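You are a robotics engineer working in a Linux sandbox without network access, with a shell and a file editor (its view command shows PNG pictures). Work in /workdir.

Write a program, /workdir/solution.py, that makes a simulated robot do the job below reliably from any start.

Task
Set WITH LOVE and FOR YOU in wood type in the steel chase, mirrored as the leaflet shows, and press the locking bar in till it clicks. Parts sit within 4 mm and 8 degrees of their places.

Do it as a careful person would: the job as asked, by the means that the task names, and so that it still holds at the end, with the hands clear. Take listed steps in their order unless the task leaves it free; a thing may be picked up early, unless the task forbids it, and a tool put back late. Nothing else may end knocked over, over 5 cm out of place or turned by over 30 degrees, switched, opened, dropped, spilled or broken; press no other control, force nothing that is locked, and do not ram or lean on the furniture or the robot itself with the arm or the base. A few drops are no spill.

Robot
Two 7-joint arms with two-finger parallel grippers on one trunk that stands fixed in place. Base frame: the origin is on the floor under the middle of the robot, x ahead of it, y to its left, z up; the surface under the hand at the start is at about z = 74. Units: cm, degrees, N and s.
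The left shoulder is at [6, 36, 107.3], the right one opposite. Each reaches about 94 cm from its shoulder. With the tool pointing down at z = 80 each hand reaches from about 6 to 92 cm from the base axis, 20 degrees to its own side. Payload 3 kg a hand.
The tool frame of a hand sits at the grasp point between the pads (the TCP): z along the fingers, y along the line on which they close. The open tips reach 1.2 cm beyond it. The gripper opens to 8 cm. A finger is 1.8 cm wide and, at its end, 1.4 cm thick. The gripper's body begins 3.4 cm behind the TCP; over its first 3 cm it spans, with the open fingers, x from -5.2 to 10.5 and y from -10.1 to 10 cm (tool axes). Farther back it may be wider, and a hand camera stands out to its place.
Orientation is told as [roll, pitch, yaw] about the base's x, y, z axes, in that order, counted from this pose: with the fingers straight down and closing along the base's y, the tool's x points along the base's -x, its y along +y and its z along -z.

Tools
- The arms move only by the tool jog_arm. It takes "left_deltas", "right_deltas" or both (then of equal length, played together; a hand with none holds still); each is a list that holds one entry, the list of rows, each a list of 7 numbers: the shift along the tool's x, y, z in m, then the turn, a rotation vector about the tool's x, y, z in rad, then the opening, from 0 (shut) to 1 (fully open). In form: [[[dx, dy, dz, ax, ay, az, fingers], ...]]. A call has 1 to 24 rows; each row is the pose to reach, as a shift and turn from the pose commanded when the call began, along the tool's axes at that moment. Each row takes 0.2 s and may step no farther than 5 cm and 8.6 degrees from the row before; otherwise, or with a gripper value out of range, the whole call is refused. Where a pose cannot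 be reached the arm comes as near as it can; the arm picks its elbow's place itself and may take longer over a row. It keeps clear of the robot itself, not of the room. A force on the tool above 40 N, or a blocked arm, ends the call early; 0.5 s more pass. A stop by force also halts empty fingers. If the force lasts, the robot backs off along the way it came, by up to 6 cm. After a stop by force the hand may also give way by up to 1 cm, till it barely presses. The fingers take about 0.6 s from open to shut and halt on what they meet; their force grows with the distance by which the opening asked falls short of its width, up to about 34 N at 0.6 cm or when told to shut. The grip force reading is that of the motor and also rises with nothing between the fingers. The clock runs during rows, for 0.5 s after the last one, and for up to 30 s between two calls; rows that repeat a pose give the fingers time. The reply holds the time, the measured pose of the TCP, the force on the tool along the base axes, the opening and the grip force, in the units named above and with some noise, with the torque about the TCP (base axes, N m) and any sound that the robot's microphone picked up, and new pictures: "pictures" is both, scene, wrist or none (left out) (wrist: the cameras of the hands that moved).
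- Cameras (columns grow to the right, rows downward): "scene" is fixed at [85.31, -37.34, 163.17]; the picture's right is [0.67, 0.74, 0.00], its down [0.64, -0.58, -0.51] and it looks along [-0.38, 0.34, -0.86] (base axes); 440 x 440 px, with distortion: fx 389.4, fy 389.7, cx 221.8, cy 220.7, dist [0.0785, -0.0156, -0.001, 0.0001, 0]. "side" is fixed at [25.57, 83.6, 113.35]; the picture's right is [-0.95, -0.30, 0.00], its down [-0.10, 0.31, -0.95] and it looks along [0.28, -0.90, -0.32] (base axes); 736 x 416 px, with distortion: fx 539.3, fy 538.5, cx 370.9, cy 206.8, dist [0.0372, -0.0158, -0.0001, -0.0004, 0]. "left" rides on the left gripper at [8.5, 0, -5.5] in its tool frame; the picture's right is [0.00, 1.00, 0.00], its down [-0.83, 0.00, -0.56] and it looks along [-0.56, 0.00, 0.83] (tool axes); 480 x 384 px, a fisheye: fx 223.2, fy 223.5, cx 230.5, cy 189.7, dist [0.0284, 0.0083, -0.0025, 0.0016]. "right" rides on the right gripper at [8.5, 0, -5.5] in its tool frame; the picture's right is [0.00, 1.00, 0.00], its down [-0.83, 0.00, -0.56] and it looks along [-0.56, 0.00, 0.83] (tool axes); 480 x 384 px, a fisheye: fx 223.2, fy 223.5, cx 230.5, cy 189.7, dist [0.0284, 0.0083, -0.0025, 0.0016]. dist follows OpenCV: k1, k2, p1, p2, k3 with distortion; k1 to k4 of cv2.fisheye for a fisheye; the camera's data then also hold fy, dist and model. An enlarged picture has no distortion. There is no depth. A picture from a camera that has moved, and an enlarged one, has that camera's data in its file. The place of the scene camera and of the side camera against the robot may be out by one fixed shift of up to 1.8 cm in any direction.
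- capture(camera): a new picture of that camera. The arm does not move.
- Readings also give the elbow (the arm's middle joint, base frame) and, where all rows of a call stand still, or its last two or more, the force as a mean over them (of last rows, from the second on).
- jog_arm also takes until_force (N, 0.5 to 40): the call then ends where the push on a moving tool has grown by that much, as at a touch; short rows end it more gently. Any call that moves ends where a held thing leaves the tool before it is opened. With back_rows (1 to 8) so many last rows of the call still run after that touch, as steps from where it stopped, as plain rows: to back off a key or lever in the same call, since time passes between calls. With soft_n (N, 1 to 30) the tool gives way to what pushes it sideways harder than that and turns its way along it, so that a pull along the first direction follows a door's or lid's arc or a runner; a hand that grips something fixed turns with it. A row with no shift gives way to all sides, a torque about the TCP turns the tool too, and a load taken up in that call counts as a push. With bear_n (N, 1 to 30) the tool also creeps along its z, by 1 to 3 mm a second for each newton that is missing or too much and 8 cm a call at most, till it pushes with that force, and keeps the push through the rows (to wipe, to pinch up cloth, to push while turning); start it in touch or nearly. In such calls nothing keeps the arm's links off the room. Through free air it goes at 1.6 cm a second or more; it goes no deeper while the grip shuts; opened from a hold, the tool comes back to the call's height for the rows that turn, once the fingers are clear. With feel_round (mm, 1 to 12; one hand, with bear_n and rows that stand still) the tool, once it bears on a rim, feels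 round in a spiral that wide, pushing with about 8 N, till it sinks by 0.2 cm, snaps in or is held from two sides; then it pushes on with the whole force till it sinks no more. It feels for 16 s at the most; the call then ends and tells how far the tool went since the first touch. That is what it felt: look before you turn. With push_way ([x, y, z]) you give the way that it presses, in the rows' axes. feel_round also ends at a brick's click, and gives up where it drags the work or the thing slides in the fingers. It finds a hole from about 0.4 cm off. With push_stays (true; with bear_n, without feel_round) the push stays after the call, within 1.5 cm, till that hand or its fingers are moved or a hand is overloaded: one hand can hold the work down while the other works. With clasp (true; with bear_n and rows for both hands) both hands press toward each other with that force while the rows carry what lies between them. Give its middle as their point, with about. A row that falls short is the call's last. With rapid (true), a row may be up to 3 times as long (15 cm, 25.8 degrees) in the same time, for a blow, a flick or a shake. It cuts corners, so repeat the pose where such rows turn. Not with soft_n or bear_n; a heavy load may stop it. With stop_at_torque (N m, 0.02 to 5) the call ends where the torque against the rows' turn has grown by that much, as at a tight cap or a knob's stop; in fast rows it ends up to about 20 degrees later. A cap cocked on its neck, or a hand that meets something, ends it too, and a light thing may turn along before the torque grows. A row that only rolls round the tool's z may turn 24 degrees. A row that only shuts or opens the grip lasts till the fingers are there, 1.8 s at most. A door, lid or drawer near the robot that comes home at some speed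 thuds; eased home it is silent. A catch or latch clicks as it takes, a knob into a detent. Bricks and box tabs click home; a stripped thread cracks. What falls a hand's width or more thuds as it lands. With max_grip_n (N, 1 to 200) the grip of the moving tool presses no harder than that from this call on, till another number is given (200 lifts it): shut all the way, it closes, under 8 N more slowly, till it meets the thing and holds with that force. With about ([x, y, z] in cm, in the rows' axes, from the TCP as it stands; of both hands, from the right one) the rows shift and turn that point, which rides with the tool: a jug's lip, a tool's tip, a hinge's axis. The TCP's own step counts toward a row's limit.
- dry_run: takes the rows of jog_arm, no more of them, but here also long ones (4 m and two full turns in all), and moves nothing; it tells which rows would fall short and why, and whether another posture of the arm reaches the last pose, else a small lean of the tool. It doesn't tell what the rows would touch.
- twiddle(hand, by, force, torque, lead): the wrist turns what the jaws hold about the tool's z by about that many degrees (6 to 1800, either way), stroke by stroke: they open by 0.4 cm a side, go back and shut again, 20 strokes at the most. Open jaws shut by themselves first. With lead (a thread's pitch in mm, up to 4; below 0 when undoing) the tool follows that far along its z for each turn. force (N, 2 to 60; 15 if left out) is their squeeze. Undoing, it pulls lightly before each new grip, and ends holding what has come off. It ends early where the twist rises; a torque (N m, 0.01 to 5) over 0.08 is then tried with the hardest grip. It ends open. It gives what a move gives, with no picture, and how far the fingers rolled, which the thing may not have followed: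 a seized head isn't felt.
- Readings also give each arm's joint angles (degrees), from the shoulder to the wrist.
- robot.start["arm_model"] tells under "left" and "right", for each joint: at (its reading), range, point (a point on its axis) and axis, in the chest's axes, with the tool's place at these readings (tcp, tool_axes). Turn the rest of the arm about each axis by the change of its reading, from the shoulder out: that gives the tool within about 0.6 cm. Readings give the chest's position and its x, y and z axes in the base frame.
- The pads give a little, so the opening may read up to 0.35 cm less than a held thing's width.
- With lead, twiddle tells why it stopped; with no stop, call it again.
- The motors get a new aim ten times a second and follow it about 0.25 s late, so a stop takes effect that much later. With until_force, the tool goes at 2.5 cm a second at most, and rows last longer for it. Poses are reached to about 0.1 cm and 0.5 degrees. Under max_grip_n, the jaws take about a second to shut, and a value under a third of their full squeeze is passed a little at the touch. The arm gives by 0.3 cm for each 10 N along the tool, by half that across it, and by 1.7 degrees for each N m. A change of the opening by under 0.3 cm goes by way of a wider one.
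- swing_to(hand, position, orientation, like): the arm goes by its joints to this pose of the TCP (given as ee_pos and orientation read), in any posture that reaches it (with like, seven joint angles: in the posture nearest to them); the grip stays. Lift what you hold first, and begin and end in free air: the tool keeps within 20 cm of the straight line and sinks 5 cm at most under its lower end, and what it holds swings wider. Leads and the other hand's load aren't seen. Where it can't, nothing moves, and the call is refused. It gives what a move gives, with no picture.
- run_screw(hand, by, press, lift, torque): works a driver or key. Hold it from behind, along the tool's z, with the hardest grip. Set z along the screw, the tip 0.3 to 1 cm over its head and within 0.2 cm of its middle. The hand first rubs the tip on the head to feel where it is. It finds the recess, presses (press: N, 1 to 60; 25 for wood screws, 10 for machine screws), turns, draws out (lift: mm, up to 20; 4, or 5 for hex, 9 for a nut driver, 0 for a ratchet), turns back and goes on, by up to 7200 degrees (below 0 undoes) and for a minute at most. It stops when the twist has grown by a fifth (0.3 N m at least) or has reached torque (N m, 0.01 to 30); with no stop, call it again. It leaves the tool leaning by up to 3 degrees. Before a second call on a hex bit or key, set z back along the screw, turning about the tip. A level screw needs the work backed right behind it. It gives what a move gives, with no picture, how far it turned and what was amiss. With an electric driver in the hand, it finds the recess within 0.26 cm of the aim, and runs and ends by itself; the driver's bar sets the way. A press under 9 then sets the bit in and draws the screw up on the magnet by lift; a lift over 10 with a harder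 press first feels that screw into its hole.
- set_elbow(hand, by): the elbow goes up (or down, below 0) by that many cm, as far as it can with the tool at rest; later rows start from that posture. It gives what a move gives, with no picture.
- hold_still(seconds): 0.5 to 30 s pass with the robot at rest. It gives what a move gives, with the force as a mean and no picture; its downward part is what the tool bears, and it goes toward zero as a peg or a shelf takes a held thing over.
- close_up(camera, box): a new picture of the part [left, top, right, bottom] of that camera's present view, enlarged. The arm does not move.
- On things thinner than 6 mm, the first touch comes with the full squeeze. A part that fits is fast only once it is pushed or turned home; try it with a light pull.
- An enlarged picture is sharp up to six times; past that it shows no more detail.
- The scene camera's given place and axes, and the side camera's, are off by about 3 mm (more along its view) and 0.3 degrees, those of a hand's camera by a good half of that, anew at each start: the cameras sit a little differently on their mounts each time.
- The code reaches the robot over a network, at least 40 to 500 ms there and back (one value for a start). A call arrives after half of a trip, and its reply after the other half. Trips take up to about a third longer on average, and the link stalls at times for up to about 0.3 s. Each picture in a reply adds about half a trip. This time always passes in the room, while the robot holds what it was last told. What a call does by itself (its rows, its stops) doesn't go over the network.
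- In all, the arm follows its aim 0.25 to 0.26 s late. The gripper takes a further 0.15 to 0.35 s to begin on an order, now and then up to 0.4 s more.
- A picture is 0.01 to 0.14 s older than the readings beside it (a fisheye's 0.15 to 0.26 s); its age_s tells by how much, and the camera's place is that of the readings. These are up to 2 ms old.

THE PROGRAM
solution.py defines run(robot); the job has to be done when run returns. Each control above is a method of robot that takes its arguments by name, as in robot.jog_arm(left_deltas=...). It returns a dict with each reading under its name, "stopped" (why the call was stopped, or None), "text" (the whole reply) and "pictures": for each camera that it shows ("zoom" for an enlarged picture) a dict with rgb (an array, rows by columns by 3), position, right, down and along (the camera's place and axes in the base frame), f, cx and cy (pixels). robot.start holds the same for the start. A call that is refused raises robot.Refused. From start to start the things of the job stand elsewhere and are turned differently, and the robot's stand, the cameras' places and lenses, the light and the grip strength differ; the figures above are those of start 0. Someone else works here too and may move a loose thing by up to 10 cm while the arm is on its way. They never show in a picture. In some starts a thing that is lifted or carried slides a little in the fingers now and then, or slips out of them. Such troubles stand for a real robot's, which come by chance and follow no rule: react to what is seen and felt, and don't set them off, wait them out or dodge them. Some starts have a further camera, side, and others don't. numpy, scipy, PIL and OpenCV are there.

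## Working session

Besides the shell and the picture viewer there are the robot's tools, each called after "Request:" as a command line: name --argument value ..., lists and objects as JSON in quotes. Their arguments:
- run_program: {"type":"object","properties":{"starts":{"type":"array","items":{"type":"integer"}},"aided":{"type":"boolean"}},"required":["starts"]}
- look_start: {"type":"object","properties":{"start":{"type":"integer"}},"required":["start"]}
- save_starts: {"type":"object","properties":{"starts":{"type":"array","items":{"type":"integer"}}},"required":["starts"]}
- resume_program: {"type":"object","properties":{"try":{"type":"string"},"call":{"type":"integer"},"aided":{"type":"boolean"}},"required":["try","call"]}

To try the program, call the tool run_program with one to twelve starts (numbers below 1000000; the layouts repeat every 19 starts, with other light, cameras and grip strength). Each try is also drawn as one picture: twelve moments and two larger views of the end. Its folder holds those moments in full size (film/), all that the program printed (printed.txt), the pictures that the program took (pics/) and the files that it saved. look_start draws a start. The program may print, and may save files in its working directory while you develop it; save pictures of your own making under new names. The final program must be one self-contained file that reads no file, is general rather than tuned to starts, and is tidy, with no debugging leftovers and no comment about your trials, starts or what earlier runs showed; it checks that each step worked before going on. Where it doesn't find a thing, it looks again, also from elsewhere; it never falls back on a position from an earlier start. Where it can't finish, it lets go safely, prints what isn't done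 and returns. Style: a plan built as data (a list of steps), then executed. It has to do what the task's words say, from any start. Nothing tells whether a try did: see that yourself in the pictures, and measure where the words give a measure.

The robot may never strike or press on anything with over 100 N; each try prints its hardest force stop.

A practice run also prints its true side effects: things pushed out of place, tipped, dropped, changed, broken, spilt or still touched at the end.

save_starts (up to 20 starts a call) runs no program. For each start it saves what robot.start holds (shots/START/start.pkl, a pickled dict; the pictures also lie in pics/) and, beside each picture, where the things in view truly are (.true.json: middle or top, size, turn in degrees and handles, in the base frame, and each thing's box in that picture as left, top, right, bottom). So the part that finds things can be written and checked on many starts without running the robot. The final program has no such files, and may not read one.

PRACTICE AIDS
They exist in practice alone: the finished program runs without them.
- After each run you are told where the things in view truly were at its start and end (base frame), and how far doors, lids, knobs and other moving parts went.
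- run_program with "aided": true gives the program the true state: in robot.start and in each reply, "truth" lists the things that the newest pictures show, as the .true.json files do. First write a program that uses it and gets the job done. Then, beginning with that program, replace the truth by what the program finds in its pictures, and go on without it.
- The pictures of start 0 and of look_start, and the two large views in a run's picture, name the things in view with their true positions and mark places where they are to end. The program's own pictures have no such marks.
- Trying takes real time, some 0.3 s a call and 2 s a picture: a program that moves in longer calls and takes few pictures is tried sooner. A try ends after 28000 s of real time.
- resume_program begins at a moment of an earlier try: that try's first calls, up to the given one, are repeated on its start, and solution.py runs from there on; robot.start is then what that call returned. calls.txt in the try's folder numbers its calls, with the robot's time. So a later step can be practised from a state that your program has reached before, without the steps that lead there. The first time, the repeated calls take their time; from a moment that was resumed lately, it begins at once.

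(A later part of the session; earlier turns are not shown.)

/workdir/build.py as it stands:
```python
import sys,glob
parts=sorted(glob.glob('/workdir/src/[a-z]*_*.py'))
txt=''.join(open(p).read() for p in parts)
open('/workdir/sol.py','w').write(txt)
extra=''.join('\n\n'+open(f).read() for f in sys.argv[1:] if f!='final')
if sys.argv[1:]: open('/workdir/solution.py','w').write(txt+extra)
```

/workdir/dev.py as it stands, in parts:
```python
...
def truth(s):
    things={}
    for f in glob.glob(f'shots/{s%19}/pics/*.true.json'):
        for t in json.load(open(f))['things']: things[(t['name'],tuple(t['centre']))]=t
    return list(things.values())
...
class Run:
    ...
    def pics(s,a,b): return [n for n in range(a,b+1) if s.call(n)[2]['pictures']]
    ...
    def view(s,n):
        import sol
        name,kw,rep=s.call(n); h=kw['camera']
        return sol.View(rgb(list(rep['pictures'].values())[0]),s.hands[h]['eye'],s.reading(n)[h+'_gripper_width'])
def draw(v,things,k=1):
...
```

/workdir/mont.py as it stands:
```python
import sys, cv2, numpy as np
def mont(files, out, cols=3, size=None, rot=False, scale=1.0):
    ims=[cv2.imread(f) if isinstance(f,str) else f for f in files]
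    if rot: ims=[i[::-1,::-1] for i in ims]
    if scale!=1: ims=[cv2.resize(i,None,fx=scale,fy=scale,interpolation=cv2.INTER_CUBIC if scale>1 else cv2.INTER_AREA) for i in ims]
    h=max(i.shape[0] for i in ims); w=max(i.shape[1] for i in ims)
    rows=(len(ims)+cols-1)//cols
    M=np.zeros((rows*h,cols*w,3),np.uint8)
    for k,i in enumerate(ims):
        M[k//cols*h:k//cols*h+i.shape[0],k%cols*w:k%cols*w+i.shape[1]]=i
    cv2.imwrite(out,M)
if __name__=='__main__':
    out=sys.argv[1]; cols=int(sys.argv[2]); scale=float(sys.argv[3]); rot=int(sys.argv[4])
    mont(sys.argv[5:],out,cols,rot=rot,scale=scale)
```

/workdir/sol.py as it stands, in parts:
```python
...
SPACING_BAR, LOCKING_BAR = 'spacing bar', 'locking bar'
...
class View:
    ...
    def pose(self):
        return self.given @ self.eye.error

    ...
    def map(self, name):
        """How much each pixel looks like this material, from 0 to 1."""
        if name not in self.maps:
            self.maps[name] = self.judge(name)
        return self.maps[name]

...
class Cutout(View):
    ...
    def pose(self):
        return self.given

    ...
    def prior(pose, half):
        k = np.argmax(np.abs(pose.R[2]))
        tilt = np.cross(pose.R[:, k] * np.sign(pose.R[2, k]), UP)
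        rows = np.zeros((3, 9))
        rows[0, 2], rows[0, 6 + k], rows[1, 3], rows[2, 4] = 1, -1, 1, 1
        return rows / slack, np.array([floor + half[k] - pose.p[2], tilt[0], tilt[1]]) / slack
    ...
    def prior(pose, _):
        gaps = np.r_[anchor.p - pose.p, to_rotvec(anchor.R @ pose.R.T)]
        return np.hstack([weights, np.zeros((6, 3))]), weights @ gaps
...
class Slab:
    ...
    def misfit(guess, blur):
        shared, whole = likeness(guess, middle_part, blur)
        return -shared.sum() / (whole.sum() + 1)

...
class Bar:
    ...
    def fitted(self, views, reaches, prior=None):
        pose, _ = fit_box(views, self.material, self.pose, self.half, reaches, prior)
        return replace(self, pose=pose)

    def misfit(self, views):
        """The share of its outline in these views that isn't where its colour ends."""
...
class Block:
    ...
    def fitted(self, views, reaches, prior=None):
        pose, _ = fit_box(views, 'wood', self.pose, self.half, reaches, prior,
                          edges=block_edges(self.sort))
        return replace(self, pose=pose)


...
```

```bash
cd /workdir; cat src/k_work.py
```

```text
# ---------------------------------------------------------------- getting about and looking

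class Looker:
    """Moves the hands safely and keeps the knowledge of the bench up to date."""

    def __init__(self, robot):
        self.left, self.right = self.hands = Hand(robot, 'left'), Hand(robot, 'right')
        self.bench = None

    def hands_for(self, point):
        """Both hands, the one that has the point at the easier distance first."""
        return sorted(self.hands, key=lambda hand: abs(np.linalg.norm(point - hand.shoulder) - 55))

    def room(self, hand, pose):
        points = hand_points(round(max(hand.width, hand.opening), 1))
        if hand.load:
            points = np.vstack([points, hand.load.pose.out(box_corners(hand.load.half))])
        return self.bench.room(pose.out(points))

    def routes(self, hand, goal):
        """Ways to a pose: straight, higher up and further in, and by the chase's corners."""
        start = hand.aim
        yield [goal]
        for back, height in itertools.product((0, 5, 10, 20), (8, 14)):
            level = self.bench.chase.p[2] + height
            rise, fall = (end.raised(max(0, level - end.p[2])) for end in (start, goal))
            inward = self.bench.chase.R @ (-back, 0, 0)
            yield [rise.shifted(inward), fall.shifted(inward), goal]
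            yield [rise, rise.shifted(inward), fall.shifted(inward), fall, goal]
        straight, corners = [start, *hand.path(start, [goal])], []
        for point in self.bench.chase.out(box_corners(np.r_[CHASE_INSIDE + 4, 0])[::2]):
            point[2] = max(start.p[2], goal.p[2])
            nearest = min(straight, key=lambda pose: np.linalg.norm(pose.p - point))
            corners.append(Pose(point, nearest.R))
        yield from sorted(([*way, goal] for count in (1, 2)
                           for way in itertools.permutations(filter(hand.may_reach, corners), count)),
                          key=lambda way: len(hand.path(start, way, 2.0)))

    def passes_over_type(self, hand, route):
        """Whether the load would be carried over the blocks in the chase."""
        blocks = [thing.pose.p for thing in self.bench.in_chase() if thing.sort in SORTS]
        if not (hand.load and blocks):
            return False
        track = np.array([pose.out(hand.load.pose.p) for pose in hand.path(hand.aim, route, 2.0)])
        gaps = np.linalg.norm((track[:, None] - blocks)[..., :2], axis=-1).min(axis=1)
        return gaps.min() < min(gaps[0], gaps[-1], 3.5) - 0.8

    def travel(self, hand, goal):
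        """Takes a hand to a pose, clear of everything."""
        wanted = min(1.5, self.room(hand, hand.aim), self.room(hand, goal)) - 0.1
        clear_of_type = (route for route in self.routes(hand, goal)
                         if not self.passes_over_type(hand, route))
        for route in itertools.chain(clear_of_type, self.routes(hand, goal)):
            if all(self.room(hand, pose) > wanted for pose in hand.path(hand.aim, route, 2.5)):
                hand.move(*route)
                return
        raise Trouble(f'the {hand.name} hand has no free way')

    def park(self, hand):
        """Takes a hand out of the way, and its arm back to the usual posture."""
        try:
            if np.linalg.norm(hand.aim.p - hand.park.p) > 2:
                self.travel(hand, hand.park)
            if hand.is_contorted():
                hand.swing_to_park()
        except OutOfReach:
            for shift in ((-3, 0, 6), (0, 0, 6), (-3, 0, 0)) * 3:
                if self.bench.room(hand.aim.out(hand_points(FULL_OPENING)), most=12) < 12:
                    with contextlib.suppress(OutOfReach):
                        hand.move(hand.aim.shifted(shift))
            hand.swing_to_park()

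    def make_ready(self, hand):
        """Gives a hand the bench to itself."""
        for each in self.hands:
            if each is not hand or each.is_contorted() and not each.load:
                self.park(each)

    def reaches(self, hand, goals):
        """Whether a hand can go through these poses, if need be by starting afresh from its park."""
        self.make_ready(hand)
        verdict = hand.try_out(goals)
        if 'another posture' in verdict and not hand.is_fresh:
            self.park(hand)
            hand.swing_to_park()
            verdict = hand.try_out(goals)
        return 'fall short' not in verdict

    def stand_at(self, hand, poses):
        """Takes a hand to the first of these poses that is free. Tells whether one was."""
        free = (pose for pose in poses if hand.may_reach(pose) and self.room(hand, pose) > 1.5)
        for pose in itertools.islice(free, 6):
            if self.reaches(hand, [pose]):
                self.travel(hand, pose)
                return True
        return False

    def stand_by_chase(self, hand, offset, yaw, lean=0):
        """Stands at an offset from the chase, mirrored for the right hand, or a bit further back."""
        x, y, z = offset
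        return self.stand_at(hand, (self.bench.chase @ Pose(
            np.array([x - back, y * hand.side, z]), tool_axes(-hand.side * yaw, lean))
            for back in (0, 3, 6, 10)))

    def find_fixtures(self):
        """Finds the chase and the leaflet from well in front of them."""
        hand, views, chase = self.right, [], None
        self.left.move(self.left.park)
        for y, height in ((20, -6), (48, -6), (34, 2), (6, -2)):
            hand.move(Pose(hand.shoulder + (32, y, height), tool_axes(0, -33)))
            views.append(hand.capture())
            chase = chase or spot_chase(views[-1], TABLE_HEIGHT + TABLE_BELOW)
            if chase and len(views) > 1:
                hand.eye.tint = mat_colour(views[0], chase)
                leaflet = find_leaflet(views, chase)
                if leaflet:
                    self.bench = Bench(chase, leaflet)
                    return
        raise Trouble('the chase and the leaflet were not found')

    def chase_views(self, hand):
        """Views of the chase from all round."""
        bench, views = self.bench, []
        corners = box_corners(np.r_[CHASE_INSIDE + CHASE_WALL + 1, 0])
        hand.opening = FULL_OPENING
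        for station in CHASE_STATIONS:
            if self.stand_by_chase(hand, *station):
                if not views:
                    view = hand.capture()
                    if not bench.mat or not shows_chase(view, bench.chase, bench.things):
                        bench.move_chase(spot_chase(view, bench.chase.p[2]) or bench.chase)
                    if not bench.mat:
                        hand.eye.tint = mat_colour(view, bench.chase)
                views.append(hand.zoom(bench.chase.out(corners)))
        if not views:
            raise Trouble('the chase is out of sight')
        return views

    def measure_chase(self):
        """Measures the chase with both hands; the first time also how their cameras really sit."""
        bench, was, first_time = self.bench, self.bench.chase, not self.bench.mat
        views = self.chase_views(self.right) + self.chase_views(self.left)
        bench.move_chase(fit_chase(views, bench.chase, bench.things, (1.2, 0.8, 0.65))[0])
        if first_time:
            bed = self.touch_bed(self.left)
            bench.move_chase(bench.chase.raised(bed + CHASE_DEPTH - bench.chase.p[2]))
        seen, error = fit_chase(views, bench.chase, bench.things,
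                                (0.6, 0.5, 0.3, 0.2, 0.12, 0.1, 0.1), calibrate=first_time)
        has_moved = np.linalg.norm(seen.p - was.p) > 0.1 or angle_between(seen.R, was.R) > 0.3
        bench.move_chase(seen if error < 0.06 and (first_time or has_moved) else was)
        if error >= 0.06:
            raise Trouble('the chase could not be measured')

    def touch_bed(self, hand):
        """The height of the chase's bed, as felt by the shut fingers."""
        over = self.bench.chase @ Pose(UP * (TIP + 3), tool_axes(-90 * hand.side))
        hand.opening = 0
        self.travel(hand, over)
        if not hand.feel(over.raised(-6)):
            raise Trouble('the bed of the chase was not felt')
        hand.jog([hand.aim] * 4, bear_n=2)
        height = hand.pose.p[2] - TIP
        hand.move(over)
        return height

    def zoom_on_strangers(self, hand, view):
        """Enlarged pictures of the unknown wood on the hand's side of the table."""
        def span(points):
            return np.ptp(view.project(points), axis=0).max()

        groups = []
        for part in self.bench.strange_wood(view):
            if self.bench.chase.into(part)[:, 1].mean() * hand.side < -3:
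                continue
            around = part.mean(axis=0) + box_corners(np.r_[np.ptp(part, axis=0)[:2] / 2 + 0.7, 1.3])
            group = min(groups, key=lambda group: span(np.vstack([*group, around])), default=None)
            if group and span(np.vstack([*group, around])) < 110:
                group.append(around)
            else:
                groups.append([around])
        return [hand.zoom(np.vstack(group)) for group in groups]

    def survey(self):
        """Looks over the whole table, and closely at whatever is new on it."""
        bench, wide, sharp = self.bench, [], []
        for hand in sorted(self.hands, key=lambda hand: -np.linalg.norm(hand.aim.p - hand.park.p)):
            hand.opening = FULL_OPENING
            for offset, yaw in SURVEY_STATIONS:
                if self.stand_by_chase(hand, offset, yaw):
                    wide.append(hand.capture())
                    bench.forget_missing(wide[-1])
                    sharp += self.zoom_on_strangers(hand, wide[-1])
        if not bench.mat:
            bench.mat, bench.table = find_mat_and_table(wide, bench.chase)
        bench.lumps, known = [], list(bench.things)
        bench.add_bars(wide)
        bench.add_blocks(wide, sharp, bench.grid())
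        doubtful = [thing for thing in bench.things if thing not in known and thing.sort not in BARS
                    and (thing.rivals or thing.pose.R[2, 2] < 0.99)]
        for thing in sorted(doubtful + bench.lumps, key=lambda thing: thing.pose.p[1]):
            if thing in bench.things + bench.lumps:
                self.study(thing)

    def study(self, thing):
        """Looks at a block from four sides and makes it out anew. Gives what it found there."""
        bench, point = self.bench, thing.pose.p
        hand, views = self.hands_for(point)[0], []
        hand.opening = FULL_OPENING
        for side in sorted((-128, -43, 43, 128), reverse=hand.twist(hand.aim) > 0):
            poses = (Pose(point, tool_axes(hand.easy_yaw(point) + side + aside)) @ Pose(offset)
                     for offset, aside in itertools.product(STUDY_OFFSETS, (0, 20, -20)))
            if self.stand_at(hand, poses):
                views.append(hand.zoom(point + box_corners(np.array([3.8, 3.8, 1.5]))))
        if len(views) < 2:
            return []
        bench.things = bench.others(thing)
        known = len(bench.things)
        bench.lumps = [lump for lump in bench.lumps if np.linalg.norm(lump.pose.p - point) > 2]
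        bench.add_blocks(views, views, bench.grid(point, (2.5, 2.5)))
        for block in bench.things[known:]:
            block.is_studied = True
        return bench.things[known:]

    def close_views(self, hand, thing):
        """Sharp views of a thing from where the hand is, without what hides or adjoins it."""
        if thing.sort in BARS:
            parts = thing.pose.out(np.outer((-1, 0, 1), (thing.half[0] - 2, 0, 0)))
            return [hand.zoom(part + box_corners(np.array([2.8, 2.8, 1.0])))
                    for part in parts[hand.expected_view(hand.pose).shows(parts)]]
        view = hand.zoom(thing.pose.out(box_corners(thing.half + 1.2)))
        part, others = Cutout(view, thing.pose.p, 3.0), self.bench.others(thing)
        toward = unit((view.pose.p - thing.pose.p) * (1, 1, 0))
        probes = thing.pose.p + np.outer((0.2, -0.2), toward)
        nearer = [other for other in others + chase_walls(self.bench.chase)[:4]
                  if np.subtract(*box_distance(probes, *other.boxes()[0])) < 0.1]
        own = cv2.erode(part.cover([thing], 0), np.ones((7, 7)))
        part.usable &= (part.cover(nearer) == 0) & (part.cover(others) <= own)
        return [part]

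    def measure(self, thing, views):
        """Brings a thing's pose up to date from close views. Tells whether they show it."""
        found = views and thing.fitted(views, (0.7, 0.5, 0.3, 0.15, 0.1), self.bench.prior(thing))
        if not found or found.misfit(views) > thing.most_misfit:
            return False
        thing.pose = found.pose
        return True

    def confirm(self, hand, thing):
        """Measures a thing again from close by. Tells whether it is what it was taken for."""
        views = self.close_views(hand, thing)
        if not self.measure(thing, views):
            self.bench.things.remove(thing)
            raise Trouble(f'the {thing.sort} is not where it was')
        return thing.sort in BARS or thing.is_studied or not thing.is_misread(views)

    def inspect_form(self):
        """Measures every block in the chase again, and forgets those that aren't to be seen."""
        bench = self.bench
        due = [thing for thing in bench.in_chase() if thing.sort in SORTS] or bench.in_chase()
        hand = self.hands_for(bench.chase.p)[0]
        hand.opening = FULL_OPENING
        for (x, aside, yaw), y in itertools.product(PROOF_STATIONS, (-6, 0, 6)):
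            close = [thing for thing in due if abs(bench.chase.into(thing.pose.p)[1] - y) < 3.5]
            if close and self.stand_by_chase(hand, (x, y * hand.side + aside, 9), yaw):
                due = [thing for thing in due
                       if not (thing in close and self.measure(thing, self.close_views(hand, thing)))]
        bench.things = [thing for thing in bench.things if thing not in due]

    def look_in_hand(self, hand):
        """Measures how the load sits between the pads."""
        held = hand.held()
        views = self.close_views(hand, held)
        spin = {LOCKING_BAR: 5, SPACING_BAR: 0.3}.get(held.sort, 0.1)
        prior = near(held.pose, (0.3, 0.02, 0.05), (0.1, 1, spin), hand.pose.R)
        found = views and held.fitted(views, (0.4, 0.2, 0.1, 0.1), prior)
        if (not found or found.misfit(views) > held.most_misfit
                or np.linalg.norm(found.pose.p - held.pose.p) > 0.25):
            raise Trouble(f'the {held.sort} has slid in the fingers')
        hand.load.pose = hand.pose.inverse() @ found.pose
```

```bash
cd /workdir; cat src/l_set.py; cat dbg.py
```

```text
# ---------------------------------------------------------------- the job

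@dataclass
class Step:
    """A part and its place in the chase's frame."""
    sort: str
    x: float
    y: float = 0.0
    ends_line: bool = False

    def places(self, chase, thing):
        """The poses in which a thing is home."""
        home = np.array([self.x, self.y, thing.half[2] - CHASE_DEPTH])
        return [chase @ Pose(home, turn('z', -90) @ alike) for alike in look_alikes(thing)]

    def is_met_by(self, chase, thing):
        """The far line may stand out a little: the locking bar pushes it home."""
        play = 1.2 * (self.x == FAR_LINE)
        for place in self.places(chase, thing) if thing.sort == self.sort else ():
            off = (thing.pose.p - place.p) @ chase.R
            off[0] -= np.clip(off[0], 0, play)
            if np.linalg.norm(off) < 0.38 and angle_between(thing.pose.R, place.R) < 7 + 5 * play:
                return True
        return False

    def holds(self):
        """Where the tool may be when the part is home: offset, height over the bed, and yaw."""
        if self.sort == SPACING_BAR:
            return [(np.array([0, -along * np.sign(yaw), 0]), 1.5, yaw)
                    for along in (1, 2.5, -1, 4, -3) for yaw in (90, -90)]
        if self.sort == LOCKING_BAR:
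            return [(np.array([0.25, 0, 0]), 2.75, yaw) for yaw in (0, 180)]
        off_neighbour = max(0, FINGER_WIDTH / 2 + 0.25 - body_half(self.sort)[0])
        return [(np.array([0, off_neighbour, 0]), 2.6, yaw) for yaw in (90, -90)]


def line(sorts, x):
    """The steps for a line. Seen from the robot it runs from right to left, as type does."""
    widths = np.array([2 * body_half(sort)[0] for sort in sorts])
    gap = (2 * CHASE_INSIDE[1] - widths.sum()) / (len(sorts) + 1)
    middles = np.cumsum(widths + gap) - widths / 2 - CHASE_INSIDE[1]
    return [Step(sort, x, y, y == middles[-1]) for sort, y in zip(sorts, middles)]


PLAN = [
    Step(SPACING_BAR, NOTCH_X),
    *line([*'WITH', SPACE, *'LOVE'], FAR_LINE),
    *line([HEART, *'FOR', SPACE, *'YOU', HEART], NEAR_LINE),
    Step(LOCKING_BAR, LOCKING_X),
]
WANTED = {step.sort for step in PLAN} - BARS.keys()


class Typesetter(Looker):
    def __init__(self, robot):
        super().__init__(robot)
        self.setbacks = []  # the step at which each came
        self.chase_in_doubt, self.is_locked = True, False

    def is_home(self, thing, steps):
        if thing.sort == LOCKING_BAR:
            return self.is_locked and PLAN[-1] in steps
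        return any(step.is_met_by(self.bench.chase, thing) for step in steps)

    def open_steps(self):
        things = self.bench.things if self.bench else []
        return [step for step in PLAN if not any(self.is_home(thing, [step]) for thing in things)]

    def loose(self):
        return [thing for thing in self.bench.things if not self.is_home(thing, PLAN)]

    def choose(self, sort):
        """The loose thing that is most likely of this sort and the least trouble."""
        def doubt(thing):
            rivals = [rival.sort for rival in thing.rivals]
            if thing.sort == sort:
                return bool(rivals) + 0.5 * (thing.pose.R[2, 2] < 0.99) - 2 * (thing in self.bench.in_chase())
            return 2 if sort in rivals else np.inf

        def study_the_like():
            for thing in self.loose():
                if sort in SORTS and thing.sort in SORTS and not thing.is_studied:
                    if abs(thing.half[0] - body_half(sort)[0]) < 0.16 and thing in self.bench.things:
                        self.study(thing)

        for search in (lambda: None, self.survey, study_the_like):
            search()
            best = min(self.loose(), key=doubt, default=None)
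            if best and doubt(best) < np.inf:
                return best
        lying = [thing for thing in self.loose() if not thing.upright and sort in SORTS]
        if not lying:
            raise Trouble(f'no {sort} was found')
        return min(lying, key=lambda thing: abs(thing.half[0] - body_half(sort)[0]))

    def first_in_reach(self, carries):
        for carry in itertools.islice(carries, 12):
            hover = away(carry.take, HOVER)
            if self.reaches(carry.hand, [hover, carry.take, hover, carry.leave.raised(HOVER),
                                         carry.leave]):
                return carry
        return None

    def pick(self, carry):
        hand, thing = carry.hand, carry.thing
        hand.opening = carry.opening
        self.travel(hand, away(carry.take, HOVER))
        if not self.confirm(hand, thing):
            self.study(thing)
            return False
        if not fit_fingers(self.bench, carry, slack=0.07):
            return False
        hand.opening, take = carry.opening, carry.take
        hand.settle(away(take, 2.2))
        if hand.feel(take):
            raise Trouble(f'the fingers met something on the way to the {thing.sort}')
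        hand.settle(take)
        hand.set_opening(0)
        hand.jog_still(2)
        width = KNOB_WIDTH if thing.sort == LOCKING_BAR else 2 * np.abs(carry.load.R[1]) @ thing.half
        if not width - 0.45 < hand.width < carry.opening - 0.2:
            hand.set_opening(carry.opening)
            raise Trouble(f'the fingers did not get hold of the {thing.sort}')
        self.bench.things.remove(thing)
        missed = hand.pose.into(take.p) * (1, 0, 1)
        hand.load, hand.origin = replace(thing, pose=carry.load.shifted(missed)), thing.pose
        hand.move(away(take, 1.5), away(take, HOVER), step=1.5)
        return True

    def let_go(self, hand, opening):
        """Opens the fingers and lifts them clear. Gives the thing as it was left."""
        thing, hand.load = hand.held(), None
        self.bench.things.append(thing)
        hand.set_opening(hand.width - 0.4)
        hand.set_opening(opening)
        hand.move(away(hand.aim, 2), step=0.6)
        hand.move(away(hand.aim, HOVER - 2))
        return thing

    def put_down(self, hand, target):
        """Puts the load down on the mat and looks how it has come to lie."""
        self.travel(hand, (target @ hand.load.pose.inverse()).raised(HOVER - 1))
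        hand.move((target @ hand.load.pose.inverse()).raised(2.5))
        hand.feel(hand.aim.raised(-3.2), force=2.5)
        thing = self.let_go(hand, hand.width + 1.2)
        if thing.sort not in BARS:
            for block in self.study(thing):
                block.is_staged = True

    def way_to_stage(self, block):
        """A carry that brings a block into the open, and face up if that can be done as well."""
        hands = self.hands_for(block.pose.p)
        sure_of_face = all(rival.pose.R[:, 2] @ block.pose.R[:, 2] > 0.8 for rival in block.rivals)
        for flip in (True, False):
            if not flip or not block.upright and (sure_of_face or block.is_staged):
                carry = self.first_in_reach(staging_carries(self.bench, hands, block, flip))
                if carry:
                    return carry
        return None

    def stage(self, thing):
        """Brings a block into the open; if it is hemmed in, or a bar, one of its neighbours."""
        def distance(other):
            return np.linalg.norm(other.pose.p - thing.pose.p)

        for block in sorted(self.loose(), key=distance):
            in_the_way = block.sort in WANTED and distance(block) < 7 and not block.is_staged
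            if in_the_way or block is thing and block.sort not in BARS:
                carry = self.way_to_stage(block)
                if carry:
                    if self.pick(carry):
                        self.put_down(carry.hand, carry.target)
                    return
        raise Trouble(f'there is no way to take hold of the {thing.sort}')

    def fetch(self, step):
        """Gets the part of a step into a hand, held so that it can go in."""
        for _ in range(8):
            thing = self.choose(step.sort)
            strays = [other for other in self.loose()
                      if other is not thing and other in self.bench.in_chase() and other.sort in SORTS]
            carry = not strays and thing.sort == step.sort and self.first_in_reach(
                setting_carries(self.bench, self.hands_for(thing.pose.p), thing, step))
            if not carry:
                self.stage([*strays, thing][0])
            elif self.pick(carry):
                return carry
        raise Trouble(f'the {step.sort} could not be taken up the right way')

    def over(self, carry, x, y, z, yaw=0.0):
        """The tool's pose that has the load at an offset from its place, in the chase's axes."""
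        place = Pose(carry.target.p + self.bench.chase.R @ (x, y, z), turn('z', yaw) @ carry.target.R)
        return place @ carry.hand.load.pose.inverse()

    def height(self, carry):
        """How high the load is over its place."""
        return carry.hand.held().pose.p[2] - carry.target.p[2]

    def bring_over(self, step, carry, aside):
        """Brings the load near its place, and from there checks it and the chase."""
        hand = carry.hand
        self.travel(hand, self.over(carry, aside, 0, 4.5))
        self.look_in_hand(hand)
        self.chase_in_doubt = True
        if step not in self.setbacks:
            if not shows_chase(hand.capture(), self.bench.chase, [*self.bench.things, hand.held()]):
                raise Trouble('the chase is not where it was')

    def wiggle(self, carry, y, offsets, depth):
        """Bears lightly on the load and works it about till it is down to a depth."""
        hand = carry.hand
        for first in range(0, len(offsets), 4):
            level = self.height(carry)
            if depth < level < 2 * CHASE_DEPTH:
                hand.jog([self.over(carry, dx, y + dy, level, yaw)
                          for dx, dy, yaw in offsets[first:first + 4] for _ in range(2)], bear_n=4)
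        if 0.15 < self.height(carry) < 2 * CHASE_DEPTH:
            hand.jog([self.over(carry, 0, y, self.height(carry))] * 6, bear_n=7)
        if self.height(carry) > BELOW_RIM:
            raise Trouble(f'the {hand.load.sort} does not go down into the chase')

    def leave_in_place(self, step, hand, opening):
        """Lets go of the load and checks that it sits in its place."""
        thing = self.let_go(hand, opening)
        self.confirm(hand, thing)
        if not step.is_met_by(self.bench.chase, thing):
            raise Trouble(f'the {thing.sort} does not sit in its place')

    def lay_spacing_bar(self, step, carry):
        hand = carry.hand
        self.bring_over(step, carry, 0)
        hand.settle(self.over(carry, 0, 0, 1.7), 0.04)
        hand.feel(self.over(carry, 0, 0, -0.3), step=0.1)
        self.wiggle(carry, 0, spiral(0.25, 0.25, 0.8, 96), depth=0.25)
        self.leave_in_place(step, hand, 3.0)

    def set_block(self, step, carry):
        """Comes down a little aside of the neighbour, and then closes up to it."""
        hand, ledge = carry.hand, CHASE_DEPTH + 0.2
        self.bring_over(step, carry, 2.8 * np.sign(step.x))
        ahead = carry.target.p + self.bench.chase.R @ (0, hand.load.half[0] + 0.6, 1)
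        gap = 0.3 * (self.bench.room(ahead[None]) > 0.3)
        aside, entry = -0.15 * (step.x < 0), -0.12 if step.ends_line else gap
        hand.settle(self.over(carry, aside, gap, 3.1))
        if not hand.feel(self.over(carry, aside, gap, ledge)):
            hand.feel(self.over(carry, 0, entry, ledge), force=8, step=0.15)
            hand.feel(self.over(carry, 0, entry, -0.3), step=0.15)
        self.wiggle(carry, entry, spiral(0.25, 0.25, 0, 40), depth=BELOW_RIM)
        hand.feel(self.over(carry, 0, 0, self.height(carry) + 0.04), force=8, step=0.1)
        self.leave_in_place(step, hand, BLOCK_DEPTH + 0.4)

    def lock(self, step, carry):
        """Comes down behind the far line, pushes that home with the bar, and presses the bar in."""
        hand, ledge = carry.hand, CHASE_DEPTH + 0.25
        self.bring_over(step, carry, 2.0)
        hand.settle(self.over(carry, 2.0, 0, 2.9))
        if hand.feel(self.over(carry, 2.0, 0, ledge)):
            raise Trouble(f'the {step.sort} met something on its way down')
        hand.feel(self.over(carry, -0.15, 0, ledge), force=4, step=0.12)
        hand.settle(self.over(carry, 0, 0, ledge), 0.04)
        hand.heard = None
        hand.feel(self.over(carry, 0, 0, -0.3), step=0.1)
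        self.wiggle(carry, 0, spiral(0.15, 0.25, 0.6, 48), depth=0.6)
        for force in (15, 22, 30, 30):
            if hand.heard in (None, 'pop'):
                hand.jog([hand.aim] * 8, bear_n=force)
        if hand.heard in (None, 'pop'):
            raise Trouble(f'the {step.sort} did not click')
        self.is_locked = True
        hand.jog([hand.aim] * 4, bear_n=3)
        self.let_go(hand, 3.5)

    def carry_out(self, step):
        if step.sort == LOCKING_BAR:
            self.inspect_form()
            if self.open_steps() != [step]:
                raise Trouble('a block has come out of its place')
        actions = {SPACING_BAR: self.lay_spacing_bar, LOCKING_BAR: self.lock}
        actions.get(step.sort, self.set_block)(step, self.fetch(step))
        self.chase_in_doubt = False
        for hand in self.hands:
            hand.awkward.clear()

    def put_aside(self, hand):
        """Puts the load on a free spot of the mat, or else back where it lay."""
        thing = hand.held()
        carry = Carry(hand, thing, hand.load.pose.inverse(), hand.load.pose, None, hand.width)
        flat = least_turn(nearest_axis(thing.pose.R, UP), UP) @ thing.pose.R
        spots = free_spots(self.bench, thing)
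        found = any(fit_landing(self.bench, carry, axes, spots) for axes in (flat, hand.origin.R))
        self.put_down(hand, carry.target if found else hand.origin)

    def clear_hands(self):
        """Lifts the hands off whatever they were at, and puts down what they hold."""
        for hand in self.hands:
            if self.room(hand, hand.aim) < 1.5:
                hand.move(away(hand.aim, 4), step=0.6)
            if hand.load:
                self.put_aside(hand)

    def take_stock(self):
        """Finds out, with empty hands, where everything is."""
        if not self.bench:
            self.find_fixtures()
        self.clear_hands()
        if self.chase_in_doubt:
            self.measure_chase()
            self.chase_in_doubt = False
        self.inspect_form()
        self.survey()

    def work(self):
        """Carries out the first open step till none is left, taking stock after each setback."""
        stock_is_due = True
        while not self.is_locked:
            try:
                if stock_is_due:
                    self.take_stock()
                    stock_is_due = False
                self.carry_out(self.open_steps()[0])
            except Trouble as trouble:
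                print(f'Trouble: {trouble}.')
                stock_is_due = True
                self.setbacks += self.open_steps()[:1]
                if any(self.setbacks.count(step) > MOST_SETBACKS for step in self.setbacks):
                    return
        self.inspect_form()

    def leave_off(self):
        """Ends with the hands empty and clear."""
        for hand in self.hands:
            with contextlib.suppress(Trouble):
                self.clear_hands()
            if hand.load:
                with contextlib.suppress(Trouble):
                    hand.feel(hand.aim.raised(TABLE_HEIGHT - hand.aim.p[2]))
                    self.let_go(hand, hand.width + 1.2)
            with contextlib.suppress(Trouble):
                self.park(hand)


def spiral(x, y, yaw, count):
    """Offsets that swing wider and wider in x, y and yaw, each at its own pace."""
    paces, swings = np.array([1.3, 0.47, 0.8]), np.array([x, y, yaw])
    return [(0.25 + 0.75 * k / count) * swings * np.sin(paces * k) for k in range(1, count + 1)]


def run(robot):
    setter = Typesetter(robot)
    for part in (setter.work, setter.leave_off):
        try:
            part()
        except (Trouble, robot.Refused) as trouble:
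            print(f'Stopped: {trouble}.')
        if not setter.bench:
            break
    left = [step.sort for step in setter.open_steps()]
    print(f'Not in place: {", ".join(left)}.' if left else 'Both lines are set and locked.')
# ---- development wrapper
import pickle as _pk, time as _tm, traceback as _tb, base64 as _b64, zlib as _zl
np.set_printoptions(precision=2, suppress=True, linewidth=200)
_S = dict(n=0, t=0.0, rec=[], log=None, setter=None, depth=0)
def LOG(*a):
    if _S['log'] is None: _S['log'] = open('log.txt', 'w')
    print(f"[{_S['n']:4d} {_S['t']:6.1f}]" + ' ' * _S['depth'], *a, file=_S['log'], flush=True)
def _plain(o):
    if isinstance(o, Hand): return {'__c': 'HandState', **{k: _plain(v) for k, v in o.__dict__.items() if k in ('aim', 'opening', 'load', 'eye', 'name')}}
    if isinstance(o, (Pose, Slab, Bar, Block, Bench, Eye)): return {'__c': type(o).__name__, **{k: _plain(v) for k, v in o.__dict__.items()}}
    if isinstance(o, (list, tuple)): return type(o)(_plain(v) for v in o)
    return o
def _rich(o):
    if isinstance(o, dict) and '__c' in o:
        d = {k: _rich(v) for k, v in o.items() if k != '__c'}
        if o['__c'] == 'HandState': return d
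        x = object.__new__(globals()[o['__c']]); x.__dict__.update(d); return x
    if isinstance(o, (list, tuple)): return type(o)(_rich(v) for v in o)
    return o
def _d(o):
    if isinstance(o, (Block, Bar)):
        R = o.pose.R
        return f"{o.sort}@{o.pose.p} tilt{np.degrees(np.arccos(np.clip(R[2,2],-1,1))):.0f} yaw{heading(R[:,0]):.1f}" + (' riv' + ','.join(r.sort + f'({r.pose.R[:,2]@R[:,2]:.0f})' for r in o.rivals) if getattr(o, 'rivals', 0) else '')
    if isinstance(o, Slab): return f'slab@{o.pose.p} {o.half} x{o.pose.R[:,0]}'
    if isinstance(o, Pose): return f'{o.p} yaw{heading(o.R[:,1])-90:.1f} lean{np.degrees(np.arcsin(o.R[2,0])):.1f} roll{np.degrees(np.arcsin(o.R[2,1])):.1f}'
    if isinstance(o, Hand): return o.name
    if isinstance(o, Step): return o.sort
    if isinstance(o, Carry): return f'{o.hand.name} {_d(o.thing)} take {_d(o.take)} open{o.opening:.1f} leave {_d(o.leave)}'
    if isinstance(o, (list, tuple)): return '[' + '; '.join(map(_d, o[:6])) + ']'
    if isinstance(o, (View,)): return 'view'
    return str(o)[:60]
class _Proxy:
    def __init__(s, r): s.r = r; s.start = r.start; s.Refused = r.Refused
    def __getattr__(s, name):
        def call(**kw):
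            _S['n'] += 1
            rep = getattr(s.r, name)(**kw)
            _S['t'] = rep.get('t', _S['t'])
            _S['rec'].append((name, kw, {**rep, 'pictures': {k: {a: b for a, b in v.items() if a != 'rgb'} for k, v in rep.get('pictures', {}).items()}}))
            snd = [l for l in rep['text'].split('\n') if any(w in l.lower() for w in ('sound', 'click', 'thud', 'heard'))]
            if snd: LOG('SOUND', snd)
            if name == 'jog_arm' and (rep['stopped'] or len(kw) > 1):
                h = 'left' if 'left_deltas' in kw else 'right'
                LOG('  jog', {k: v for k, v in kw.items() if 'deltas' not in k}, np.array(rep[h + '_ee_pos']), np.array(rep[h + '_orientation']), 'F', np.array(rep[h + '_wrist_force']), 'w', rep[h + '_gripper_width'], (rep['stopped'] or '')[:90])
            if name == 'dry_run' and 'fall short' in rep['text']: LOG('  dry', rep['text'][:200].replace('\n', ' '))
            return rep
        return call
def _wrap(cls, name, after=None):
    f = getattr(cls, name)
    def g(self, *a, **k):
        LOG('>', name, *map(_d, a)); _S['depth'] += 1
        try: r = f(self, *a, **k)
        except Trouble as e: _S['depth'] -= 1; LOG('!', name, e); raise
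        _S['depth'] -= 1
        if after: after(self, r, *a)
        return r
    setattr(cls, name, g)
def _things(self, *a):
    for t in self.bench.things + self.bench.lumps:
        if t not in _S.get('seen', []): LOG('    ', _d(t))
    _S['seen'] = self.bench.things + self.bench.lumps
def _save(name):
    s = _S['setter']; _pk.dump(dict(n=_S['n'], bench=_plain(s.bench), hands=_plain(s.hands)), open(name, 'wb'))
_mis = {}
for _c in (Block, Bar):
    def _m(self, views, _f=_c.misfit):
        r = _f(self, views); _mis['last'] = r; _mis.setdefault('all', []).append(round(float(r), 2)); return r
    _c.misfit = _m
_wrap(Looker, 'find_fixtures', lambda s, r: LOG('chase', _d(s.bench.chase), 'leaflet', _d(s.bench.leaflet)))
_wrap(Looker, 'measure_chase', lambda s, r: LOG('chase', s.bench.chase.p, heading(s.bench.chase.R[:, 0]), [(h.eye.error.p, np.degrees(to_rotvec(h.eye.error.R))) for h in s.hands]))
_wrap(Looker, 'survey', lambda s, r: (LOG('mat', s.bench.chase.into(s.bench.mat.pose.p), s.bench.mat.half, 'table', s.bench.chase.into(s.bench.table.pose.p), s.bench.table.half), _things(s)))
def _fc(views, chase, things, reaches, calibrate=False, _f=fit_chase):
    r = _f(views, chase, things, reaches, calibrate)
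    if _S['setter'].bench.mat: LOG('chase fit', len(views), r[0].p, round(heading(r[0].R[:, 0]), 2), round(r[1], 3))
    return r
fit_chase = _fc
def _insp(self, _f=Looker.inspect_form):
    was = [(t, t.pose) for t in self.bench.in_chase()]; _mis['all'] = []
    if was: LOG('> inspect')
    _f(self); C = self.bench.chase
    if was: LOG('inspect', '; '.join(f"{t.sort[:2]} " + (f"{(t.pose.p - p.p)[0]:.2f},{(t.pose.p - p.p)[1]:.2f} {wrap(heading(t.pose.R[:,0]) - heading(p.R[:,0])):.0f}" if t in self.bench.things else 'GONE') for t, p in was), 'mf', _mis['all'])
Looker.inspect_form = _insp
_wrap(Looker, 'study', lambda s, r, t: LOG('=', _d(r), f"mf {_mis.get('last',9):.2f}"))
_wrap(Looker, 'confirm', lambda s, r, h, t: LOG('=', r, _d(t), 'in chase', s.bench.chase.into(t.pose.p), f"mf {_mis.get('last',9):.2f}"))
def _lih(self, hand, _f=Looker.look_in_hand):
    a = hand.load.pose; _mis['all'] = []
    try: _f(self, hand)
    finally: LOG('in hand: moved', hand.load.pose.p - a.p, np.degrees(to_rotvec(hand.load.pose.R @ a.R.T)), 'w', hand.width, 'mf', _mis['all'][0], _mis['last'])
Looker.look_in_hand = _lih
for _n in ('pick', 'stage', 'put_down', 'clear_hands'): _wrap(Typesetter, _n)
def _wig(self, carry, *a, _f=Typesetter.wiggle, **k):
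    LOG('wiggle from', round(self.height(carry), 2), 'at', self.bench.chase.R.T @ (carry.hand.held().pose.p - carry.target.p))
    r = _f(self, carry, *a, **k); LOG('wiggle ->', r, self.bench.chase.R.T @ (carry.hand.held().pose.p - carry.target.p)); return r
Typesetter.wiggle = _wig
def _carry_out(self, step, _f=Typesetter.carry_out):
    k = [s is step for s in PLAN].index(True); _S['k'] = k
    if k >= STOP_STEP: self.setbacks += [step] * 9; raise Trouble('dev stop')
    if step not in self.setbacks: _save(f'state{k:02d}.pkl')
    LOG('==== STEP', k, step.sort, np.round([step.x, step.y], 2))
    try: return _f(self, step)
    except Trouble as e: LOG('!!', e); raise
Typesetter.carry_out = _carry_out
def _bring(self, step, carry, aside, _f=Typesetter.bring_over):
    _f(self, step, carry, aside)
    at = DROPS.pop(_S['k'], None)
    if at:
        h = carry.hand; h.move(self.over(carry, *at)); LOG('TEST DROP', at)
        h.opening = 5; h.jog_still(1); h.jog_still(2); h.aim = h.aim.raised(3); h.jog_still(1); h.opening = 0; h.jog_still(1); h.jog_still(2)
Typesetter.bring_over = _bring
STOP_STEP, RESUME_STATE, DROPS = 99, None, {}
def _init(self, robot, _f=Typesetter.__init__):
    _f(self, robot); _S['setter'] = self
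    if RESUME_STATE:
        st = _pk.loads(_zl.decompress(_b64.b64decode(RESUME_STATE))); self.bench = _rich(st['bench']); _S['n'] = st['n']
        for h, d in zip(self.hands, _rich(st['hands'])): h.__dict__.update(d)
        skip = [1]; self.chase_in_doubt = False
        self.take_stock = lambda: skip.pop() if skip else Typesetter.take_stock(self)
Typesetter.__init__ = _init
_run = run
def run(robot):
    t0 = _tm.process_time()
    try: _run(_Proxy(robot))
    except Exception: LOG(_tb.format_exc()); print(_tb.format_exc()[-700:])
    LOG('cpu', _tm.process_time() - t0)
    _pk.dump(({**robot.start, 'pictures': {k: {a: b for a, b in v.items() if a != 'rgb'} for k, v in robot.start['pictures'].items()}}, _S['rec']), open('rec.pkl', 'wb'))
    if _S['setter'] and _S['setter'].bench: _save('state_end.pkl')
```

```bash
cd /workdir; cat dev.py; cat t35.py; cat lg; ./lg 014_start9 'locking' 12 200
```

```text
import json, cv2, numpy as np, glob, sys
sys.path.insert(0,'src')
from explib import proj, rpy, tool
from mont import mont
def load(f):
    c=json.load(open(f.replace('.png','.json')))
    for k in ('position','right','down','along','dist'):
        if k in c: c[k]=np.array(c[k],float)
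    c['rgb']=cv2.imread(f)[:,:,::-1].copy()
    return c
def rect(c,x0,x1,y0,y1,z,s):
    # picture as seen from robot: up=+x, left=+y
    X,Y=np.meshgrid(np.arange(x1,x0,-1/s),np.arange(y1,y0,-1/s),indexing='ij')
    uv=proj(c,np.stack([X.ravel(),Y.ravel(),np.full(X.size,z)],1)).reshape(X.shape+(2,)).astype(np.float32)
    return cv2.remap(c['rgb'],uv[...,0],uv[...,1],cv2.INTER_LINEAR)
def ray(c,u,v):
    d=c['right']*(u-c['cx'])/c['f']+c['down']*(v-c['cy'])/c.get('fy',c['f'])+c['along']; return d/np.linalg.norm(d)
def tri(obs):
    A=np.zeros((3,3));b=np.zeros(3)
    for c,u,v in obs:
        d=ray(c,u,v); M=np.eye(3)-np.outer(d,d); A+=M; b+=M@c['position']
    return np.linalg.solve(A,b)
def survey(s,run='008'):
    import pickle
    d=f'runs/{run}_start{s}'; C,log=pickle.load(open(d+'/log.pkl','rb'))
    fs=sorted(f for f in glob.glob(d+'/pics/*.png') if '/000_' not in f)
    assert len(fs)==len(log)
    return C,[(t,h,f) for (t,h),f in zip(log,fs)]
def truth(s):
    things={}
    for f in glob.glob(f'shots/{s%19}/pics/*.true.json'):
        for t in json.load(open(f))['things']: things[(t['name'],tuple(t['centre']))]=t
    return list(things.values())
def eyes_of(s):
    import pickle, sol
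    d=pickle.load(open(f'shots/{s%19}/start.pkl','rb'))
    return {h:sol.Eye(sol.Pose(np.array(d[h+'_ee_pos']),rpy(*d[h+'_orientation'])).inverse()@sol.camera_pose(d['pictures'][h])) for h in ('left','right')}
def views_of(s,pin=False):
    import sol
    C,L=survey(s); E=eyes_of(s)
    V=[]
    for t,h,f in L:
        v=sol.View(load(f),E[h],8.0); v.tag=t; v.hand=h; v.file=f; V.append(v)
    ch=sol.spot_chase(V[0],76.1)
    for h in E: E[h].tint=sol.mat_colour([v for v in V if v.hand==h and v.tag=='S1f'][0],ch)
    CV=[v for v in V if v.tag[0]=='C']
    ch,q=sol.fit_chase(CV,ch,(0.8,0.6),False)
    ch,q=sol.fit_chase(CV,ch,(0.6,0.5,0.3,0.2,0.12,0.1,0.1),True,*([1e-3] if pin else []))
    return V,ch,q,E

def overlay(v,pose,edges,mat,reach=0.15,k=2):
    import sol
    im=cv2.resize(v.rgb[:,:,::-1],None,fx=k,fy=k,interpolation=cv2.INTER_CUBIC)
    P,A,g=sol.probe(v,mat,pose,edges,reach)
    for p,a,d in zip(P,A,g):
        u=(v.project(p)+.5)*k-.5; w=(v.project(p+a*d)+.5)*k-.5
        cv2.circle(im,tuple(np.round(u).astype(int)),1,(0,255,0),-1); cv2.circle(im,tuple(np.round(w).astype(int)),1,(0,0,255),-1)
    return im
def cached(s):
    import pickle,os,sol
    C,L=survey(s); E=eyes_of(s); f=f'w/cal{s}.pkl'
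    if not os.path.exists(f):
        V,ch,q,E=views_of(s,True); pickle.dump((ch.p,ch.R,{h:(e.error.p,e.error.R,e.tint) for h,e in E.items()}),open(f,'wb'))
    p,R,cal=pickle.load(open(f,'rb')); V=[]
    for h,(a,b,t) in cal.items(): E[h].error=sol.Pose(a,b); E[h].tint=t
    for t,h,f in L:
        v=sol.View(load(f),E[h],8.0); v.tag=t; v.hand=h; v.file=f; V.append(v)
    return V,sol.Pose(p,R),E

def recorded(run):
    """start, list of (name, kwargs, reply) with picture files attached; call n is rec[n-1-offset]"""
    import pickle
    st,rec=pickle.load(open(f'runs/{run}/rec.pkl','rb'))
    fs=sorted((f for f in glob.glob(f'runs/{run}/pics/*.png') if '/000_' not in f),key=lambda f:int(f.split('/')[-1].split('_')[0]))
    ps=[p for r in rec for p in r[2]['pictures'].values()]
    for p,f in zip(ps[::-1],fs[::-1]): p['file']=f
    for k,p in st['pictures'].items(): p['rgb']=np.zeros((384,480,3),np.uint8)
    return st,rec
def rgb(p):
    p['rgb']=cv2.imread(p['file'])[:,:,::-1].copy(); return p
def rich(o):
    import sol
    if isinstance(o, dict) and '__c' in o:
        d = {k: rich(v) for k, v in o.items() if k != '__c'}
        if o['__c'] == 'HandState': return d
        x = object.__new__(getattr(sol,o['__c'])); x.__dict__.update(d); return x
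    if isinstance(o, (list, tuple)): return type(o)(rich(v) for v in o)
    return o
def state(run,k):
    import pickle
    s=pickle.load(open(f'runs/{run}/state{k:02d}.pkl' if k!='end' else f'runs/{run}/state_end.pkl','rb'))
    return s['n'],rich(s['bench']),{h['name']:h for h in rich(s['hands'])}
class Run:
    def __init__(s,run,k='end'):
        s.st,s.rec=recorded(run); n,s.bench,s.hands=state(run,k); s.off=state(run,'end')[0]-len(s.rec)
    def call(s,n): return s.rec[n-1-s.off]
    def pics(s,a,b): return [n for n in range(a,b+1) if s.call(n)[2]['pictures']]
    def reading(s,n):
        while 'left_ee_pos' not in s.call(n)[2]: n-=1
        return s.call(n)[2]
    def file(s,n): return list(s.call(n)[2]['pictures'].values())[0]['file']
    def view(s,n):
        import sol
        name,kw,rep=s.call(n); h=kw['camera']
        return sol.View(rgb(list(rep['pictures'].values())[0]),s.hands[h]['eye'],s.reading(n)[h+'_gripper_width'])
def draw(v,things,k=1):
    im=cv2.resize(v.rgb[:,:,::-1],None,fx=k,fy=k,interpolation=cv2.INTER_CUBIC)
    import sol,itertools
    for t in things:
        for pose,half in t.boxes():
            C=pose.out(sol.box_corners(half))
            if v.pose.into(C)[:,2].min()<1: continue
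            for i,j in itertools.combinations(range(8),2):
                if bin(i^j).count('1')==1:
                    U=(v.project(np.linspace(C[i],C[j],12))+.5)*k-.5
                    cv2.polylines(im,[np.round(U.clip(-3000,3000)*16).astype(np.int32)],False,(0,255,0),1,cv2.LINE_AA,4)
    return im
from dev import *
import sol,os,re
from sol import *
np.set_printoptions(precision=2, suppress=True, linewidth=200)
for run,n in (('014_start9',1066),('014_start3',850),('014_start6',1600),('014_start6',1699)):
    R=Run(run,19); bar=[t for t in R.bench.things if t.sort==LOCKING_BAR][0]
    if n==1600: bar.pose=Pose(np.array([37.7,-0.21,75.5]),turn('z',87.7))
    if n==1699: bar.pose=Pose(np.array([36.56,1.05,75.49]),turn('z',-92))
    for v in [R.view(k) for k in R.pics(n,n+2)][::2]:
        f=bar.fitted([R.view(k) for k in R.pics(n,n+2)],(0.7,0.5,0.3,0.15,0.1),R.bench.prior(bar))
        lg=np.log(cv2.GaussianBlur(v.rgb.astype(np.float32),(0,0),1.5)+6)-v.eye.tint.astype(np.float32)
        s=np.sign(f.pose.into(v.pose.p)[1]); out=[]
        for name,(y,z) in dict(top=(0,.6),side=(s*.9,0.1),shadow=(s*1.2,-.6),far=(-s*1.8,-.6)).items():
            P=f.pose.out([[(x,y,z) for x in np.linspace(-8.5,8.5,40)]]); ok=v.shows(P)
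            if ok.any(): c=np.median(v.sample(lg,P)[ok],axis=0); out.append(f'{name} {np.array([c[0]-c[1],c[1]-c[2],-c.mean()])}')
        print(run[-1],*out)
#!/bin/bash
# lg RUN FROM_PATTERN [N]
grep -v ' dry ' runs/$1/log.txt | grep -v 'W@\[ *[0-9.]* *-[56][0-9]' | sed -n "/$2/,\$p" | sed 's/stopped in row \([0-9]*\) ([a-z]* hand): the force on the tool changed by as much as was asked.*/STOP\1/; s/until_force/uf/; s/  */ /g' | sed -E "s/^\[ ?([0-9]+) [0-9.]+\]/\1/; s/ roll-?0\.[0-9]//g; s/ lean-?0\.[0-9]//g; s/ tilt0//g" | cut -c1-${4:-170} | head -${3:-40}
183 locking bar@[34.57 -6.57 74.99] tilt5 yaw103.3
183 spacing bar@[42.95 0.64 75.52] yaw91.1
183 space@[ 53.75 -26.45 75.92] yaw-59.9
183 O@[39.65 14.46 75.98] yaw105.3
183 Y@[55.06 16.02 75.98] yaw118.4
183 space@[ 45.47 -21.05 75.92] yaw98.0
183 F@[ 44.56 -16.44 75.98] yaw167.3
183 H@[43.21 26.07 75.98] yaw-137.2
183 S@[ 53. -20.91 75.98] yaw-84.5
183 U@[60.29 31.06 75.98] yaw48.0
183 V@[ 59.68 -36.09 75.08] yaw16.9
183 O@[65.42 24.2 75.08] yaw157.0
```

```bash
cd /workdir; export OMP_NUM_THREADS=1; python3 build.py; ./lg 014_start9 'STEP 19' 14 200; cat > t36.py <<'E'
from dev import *
import sol
from sol import *
np.set_printoptions(precision=2, suppress=True, linewidth=200)
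R=Run('014_start9',19); bar=[t for t in R.bench.things if t.sort==LOCKING_BAR][0]
print([ (t['name'],t['centre'],t.get('size'),t.get('turn')) for t in truth(9) if 'lock' in t['name']])
n=1066
V=[R.view(k) for k in R.pics(n,n+2)]
f=bar.fitted(V,(0.7,0.5,0.3,0.15,0.1),R.bench.prior(bar))
ims=[]
for v in V:
    ims+= [cv2.resize(draw(v,[f]),(400,400)), cv2.resize(cv2.cvtColor((v.map('green')*255).astype(np.uint8),cv2.COLOR_GRAY2BGR),(400,400))]
cv2.imwrite('w/a.png',np.vstack([np.hstack(ims[0::2]),np.hstack(ims[1::2])]))
print(f.pose.p,f.misfit(V))
E
python3 t36.py
```

```text
1034 ==== STEP 19 locking bar [3.4 0. ]
1034 > inspect
1059 inspect sp 0.00,0.00 0; W 0.46,0.04 -0; I 0.10,-0.03 1; T 0.12,-0.09 1; H 0.44,-0.08 0; sp 0.03,0.04 6; L 0.37,-0.28 1; O 0.50,-0.26 -1; V 0.90,-0.17 2; E 0.65,-0.05 -1; he -0.02,-0.12 0; F -0.05
1064 > pick right locking bar@[34.57 -6.57 74.99] tilt5 yaw103.3 take [34.76 -6.33 77.14] yaw13.3 roll-4.9 open3.2 leave [57. 0.56 77.97] yaw0.1
1065 > confirm right locking bar@[34.57 -6.57 74.99] tilt5 yaw103.3
1068 ! confirm the locking bar is not where it was
1068 ! pick the locking bar is not where it was
1068 !! the locking bar is not where it was
1068 > clear_hands
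1068 > inspect
1093 inspect sp 0.00,0.00 0; W -0.01,-0.04 -0; I -0.00,0.01 0; T 0.00,0.01 -0; H -0.01,-0.01 -0; sp 0.02,-0.14 -6; L 0.00,-0.01 -0; O 0.03,0.01 2; V 0.02,-0.00 0; E 0.02,0.00 -0; he 0.01,0.01 0; F 0.0
1093 > survey
1116 mat [-3.98 -0.01 -1.65] [14.03 30.97 0.45] table [13.25 -0. -0. ] [36.75 52. 50. ]
1116 S@[ 52.99 -20.88 75.98] yaw-83.8
[('letter w block', [64.9, -15.0, 75.6], [3.2, 2.5, 2.3], None), ('letter i block', [31.7, 11.9, 75.2], [1.3, 2.5, 2.3], None), ('letter t block', [32.2, -21.8, 75.3], [2.0, 2.5, 2.3], None), ('letter h block', [43.2, 26.1, 76.1], [2.2, 2.5, 2.3], None), ('space block', [53.7, -26.5, 75.9], [1.4, 2.5, 2.0], None), ('letter l block', [33.1, -27.4, 74.9], [1.9, 2.5, 2.3], None), ('letter o block', [49.4, 33.7, 75.1], [2.2, 2.5, 2.3], None), ('letter v block', [59.6, -36.1, 75.2], [2.2, 2.5, 2.3], None), ('letter e block', [62.3, -3.7, 76.1], [1.9, 2.5, 2.3], None), ('heart block', [66.6, -28.6, 75.2], [2.1, 2.5, 2.3], None), ('letter f block', [44.5, -16.5, 76.1], [1.9, 2.5, 2.3], None), ('letter o block', [65.4, 24.1, 75.2], [2.2, 2.5, 2.3], None), ('letter r block', [36.4, 20.2, 76.1], [2.1, 2.5, 2.3], None), ('space block', [45.4, -21.1, 75.9], [1.4, 2.5, 2.0], None), ('letter y block', [55.0, 16.0, 76.1], [2.1, 2.5, 2.3], None)]
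[34.7  -6.62 75.03] 0.5384615384615384
```

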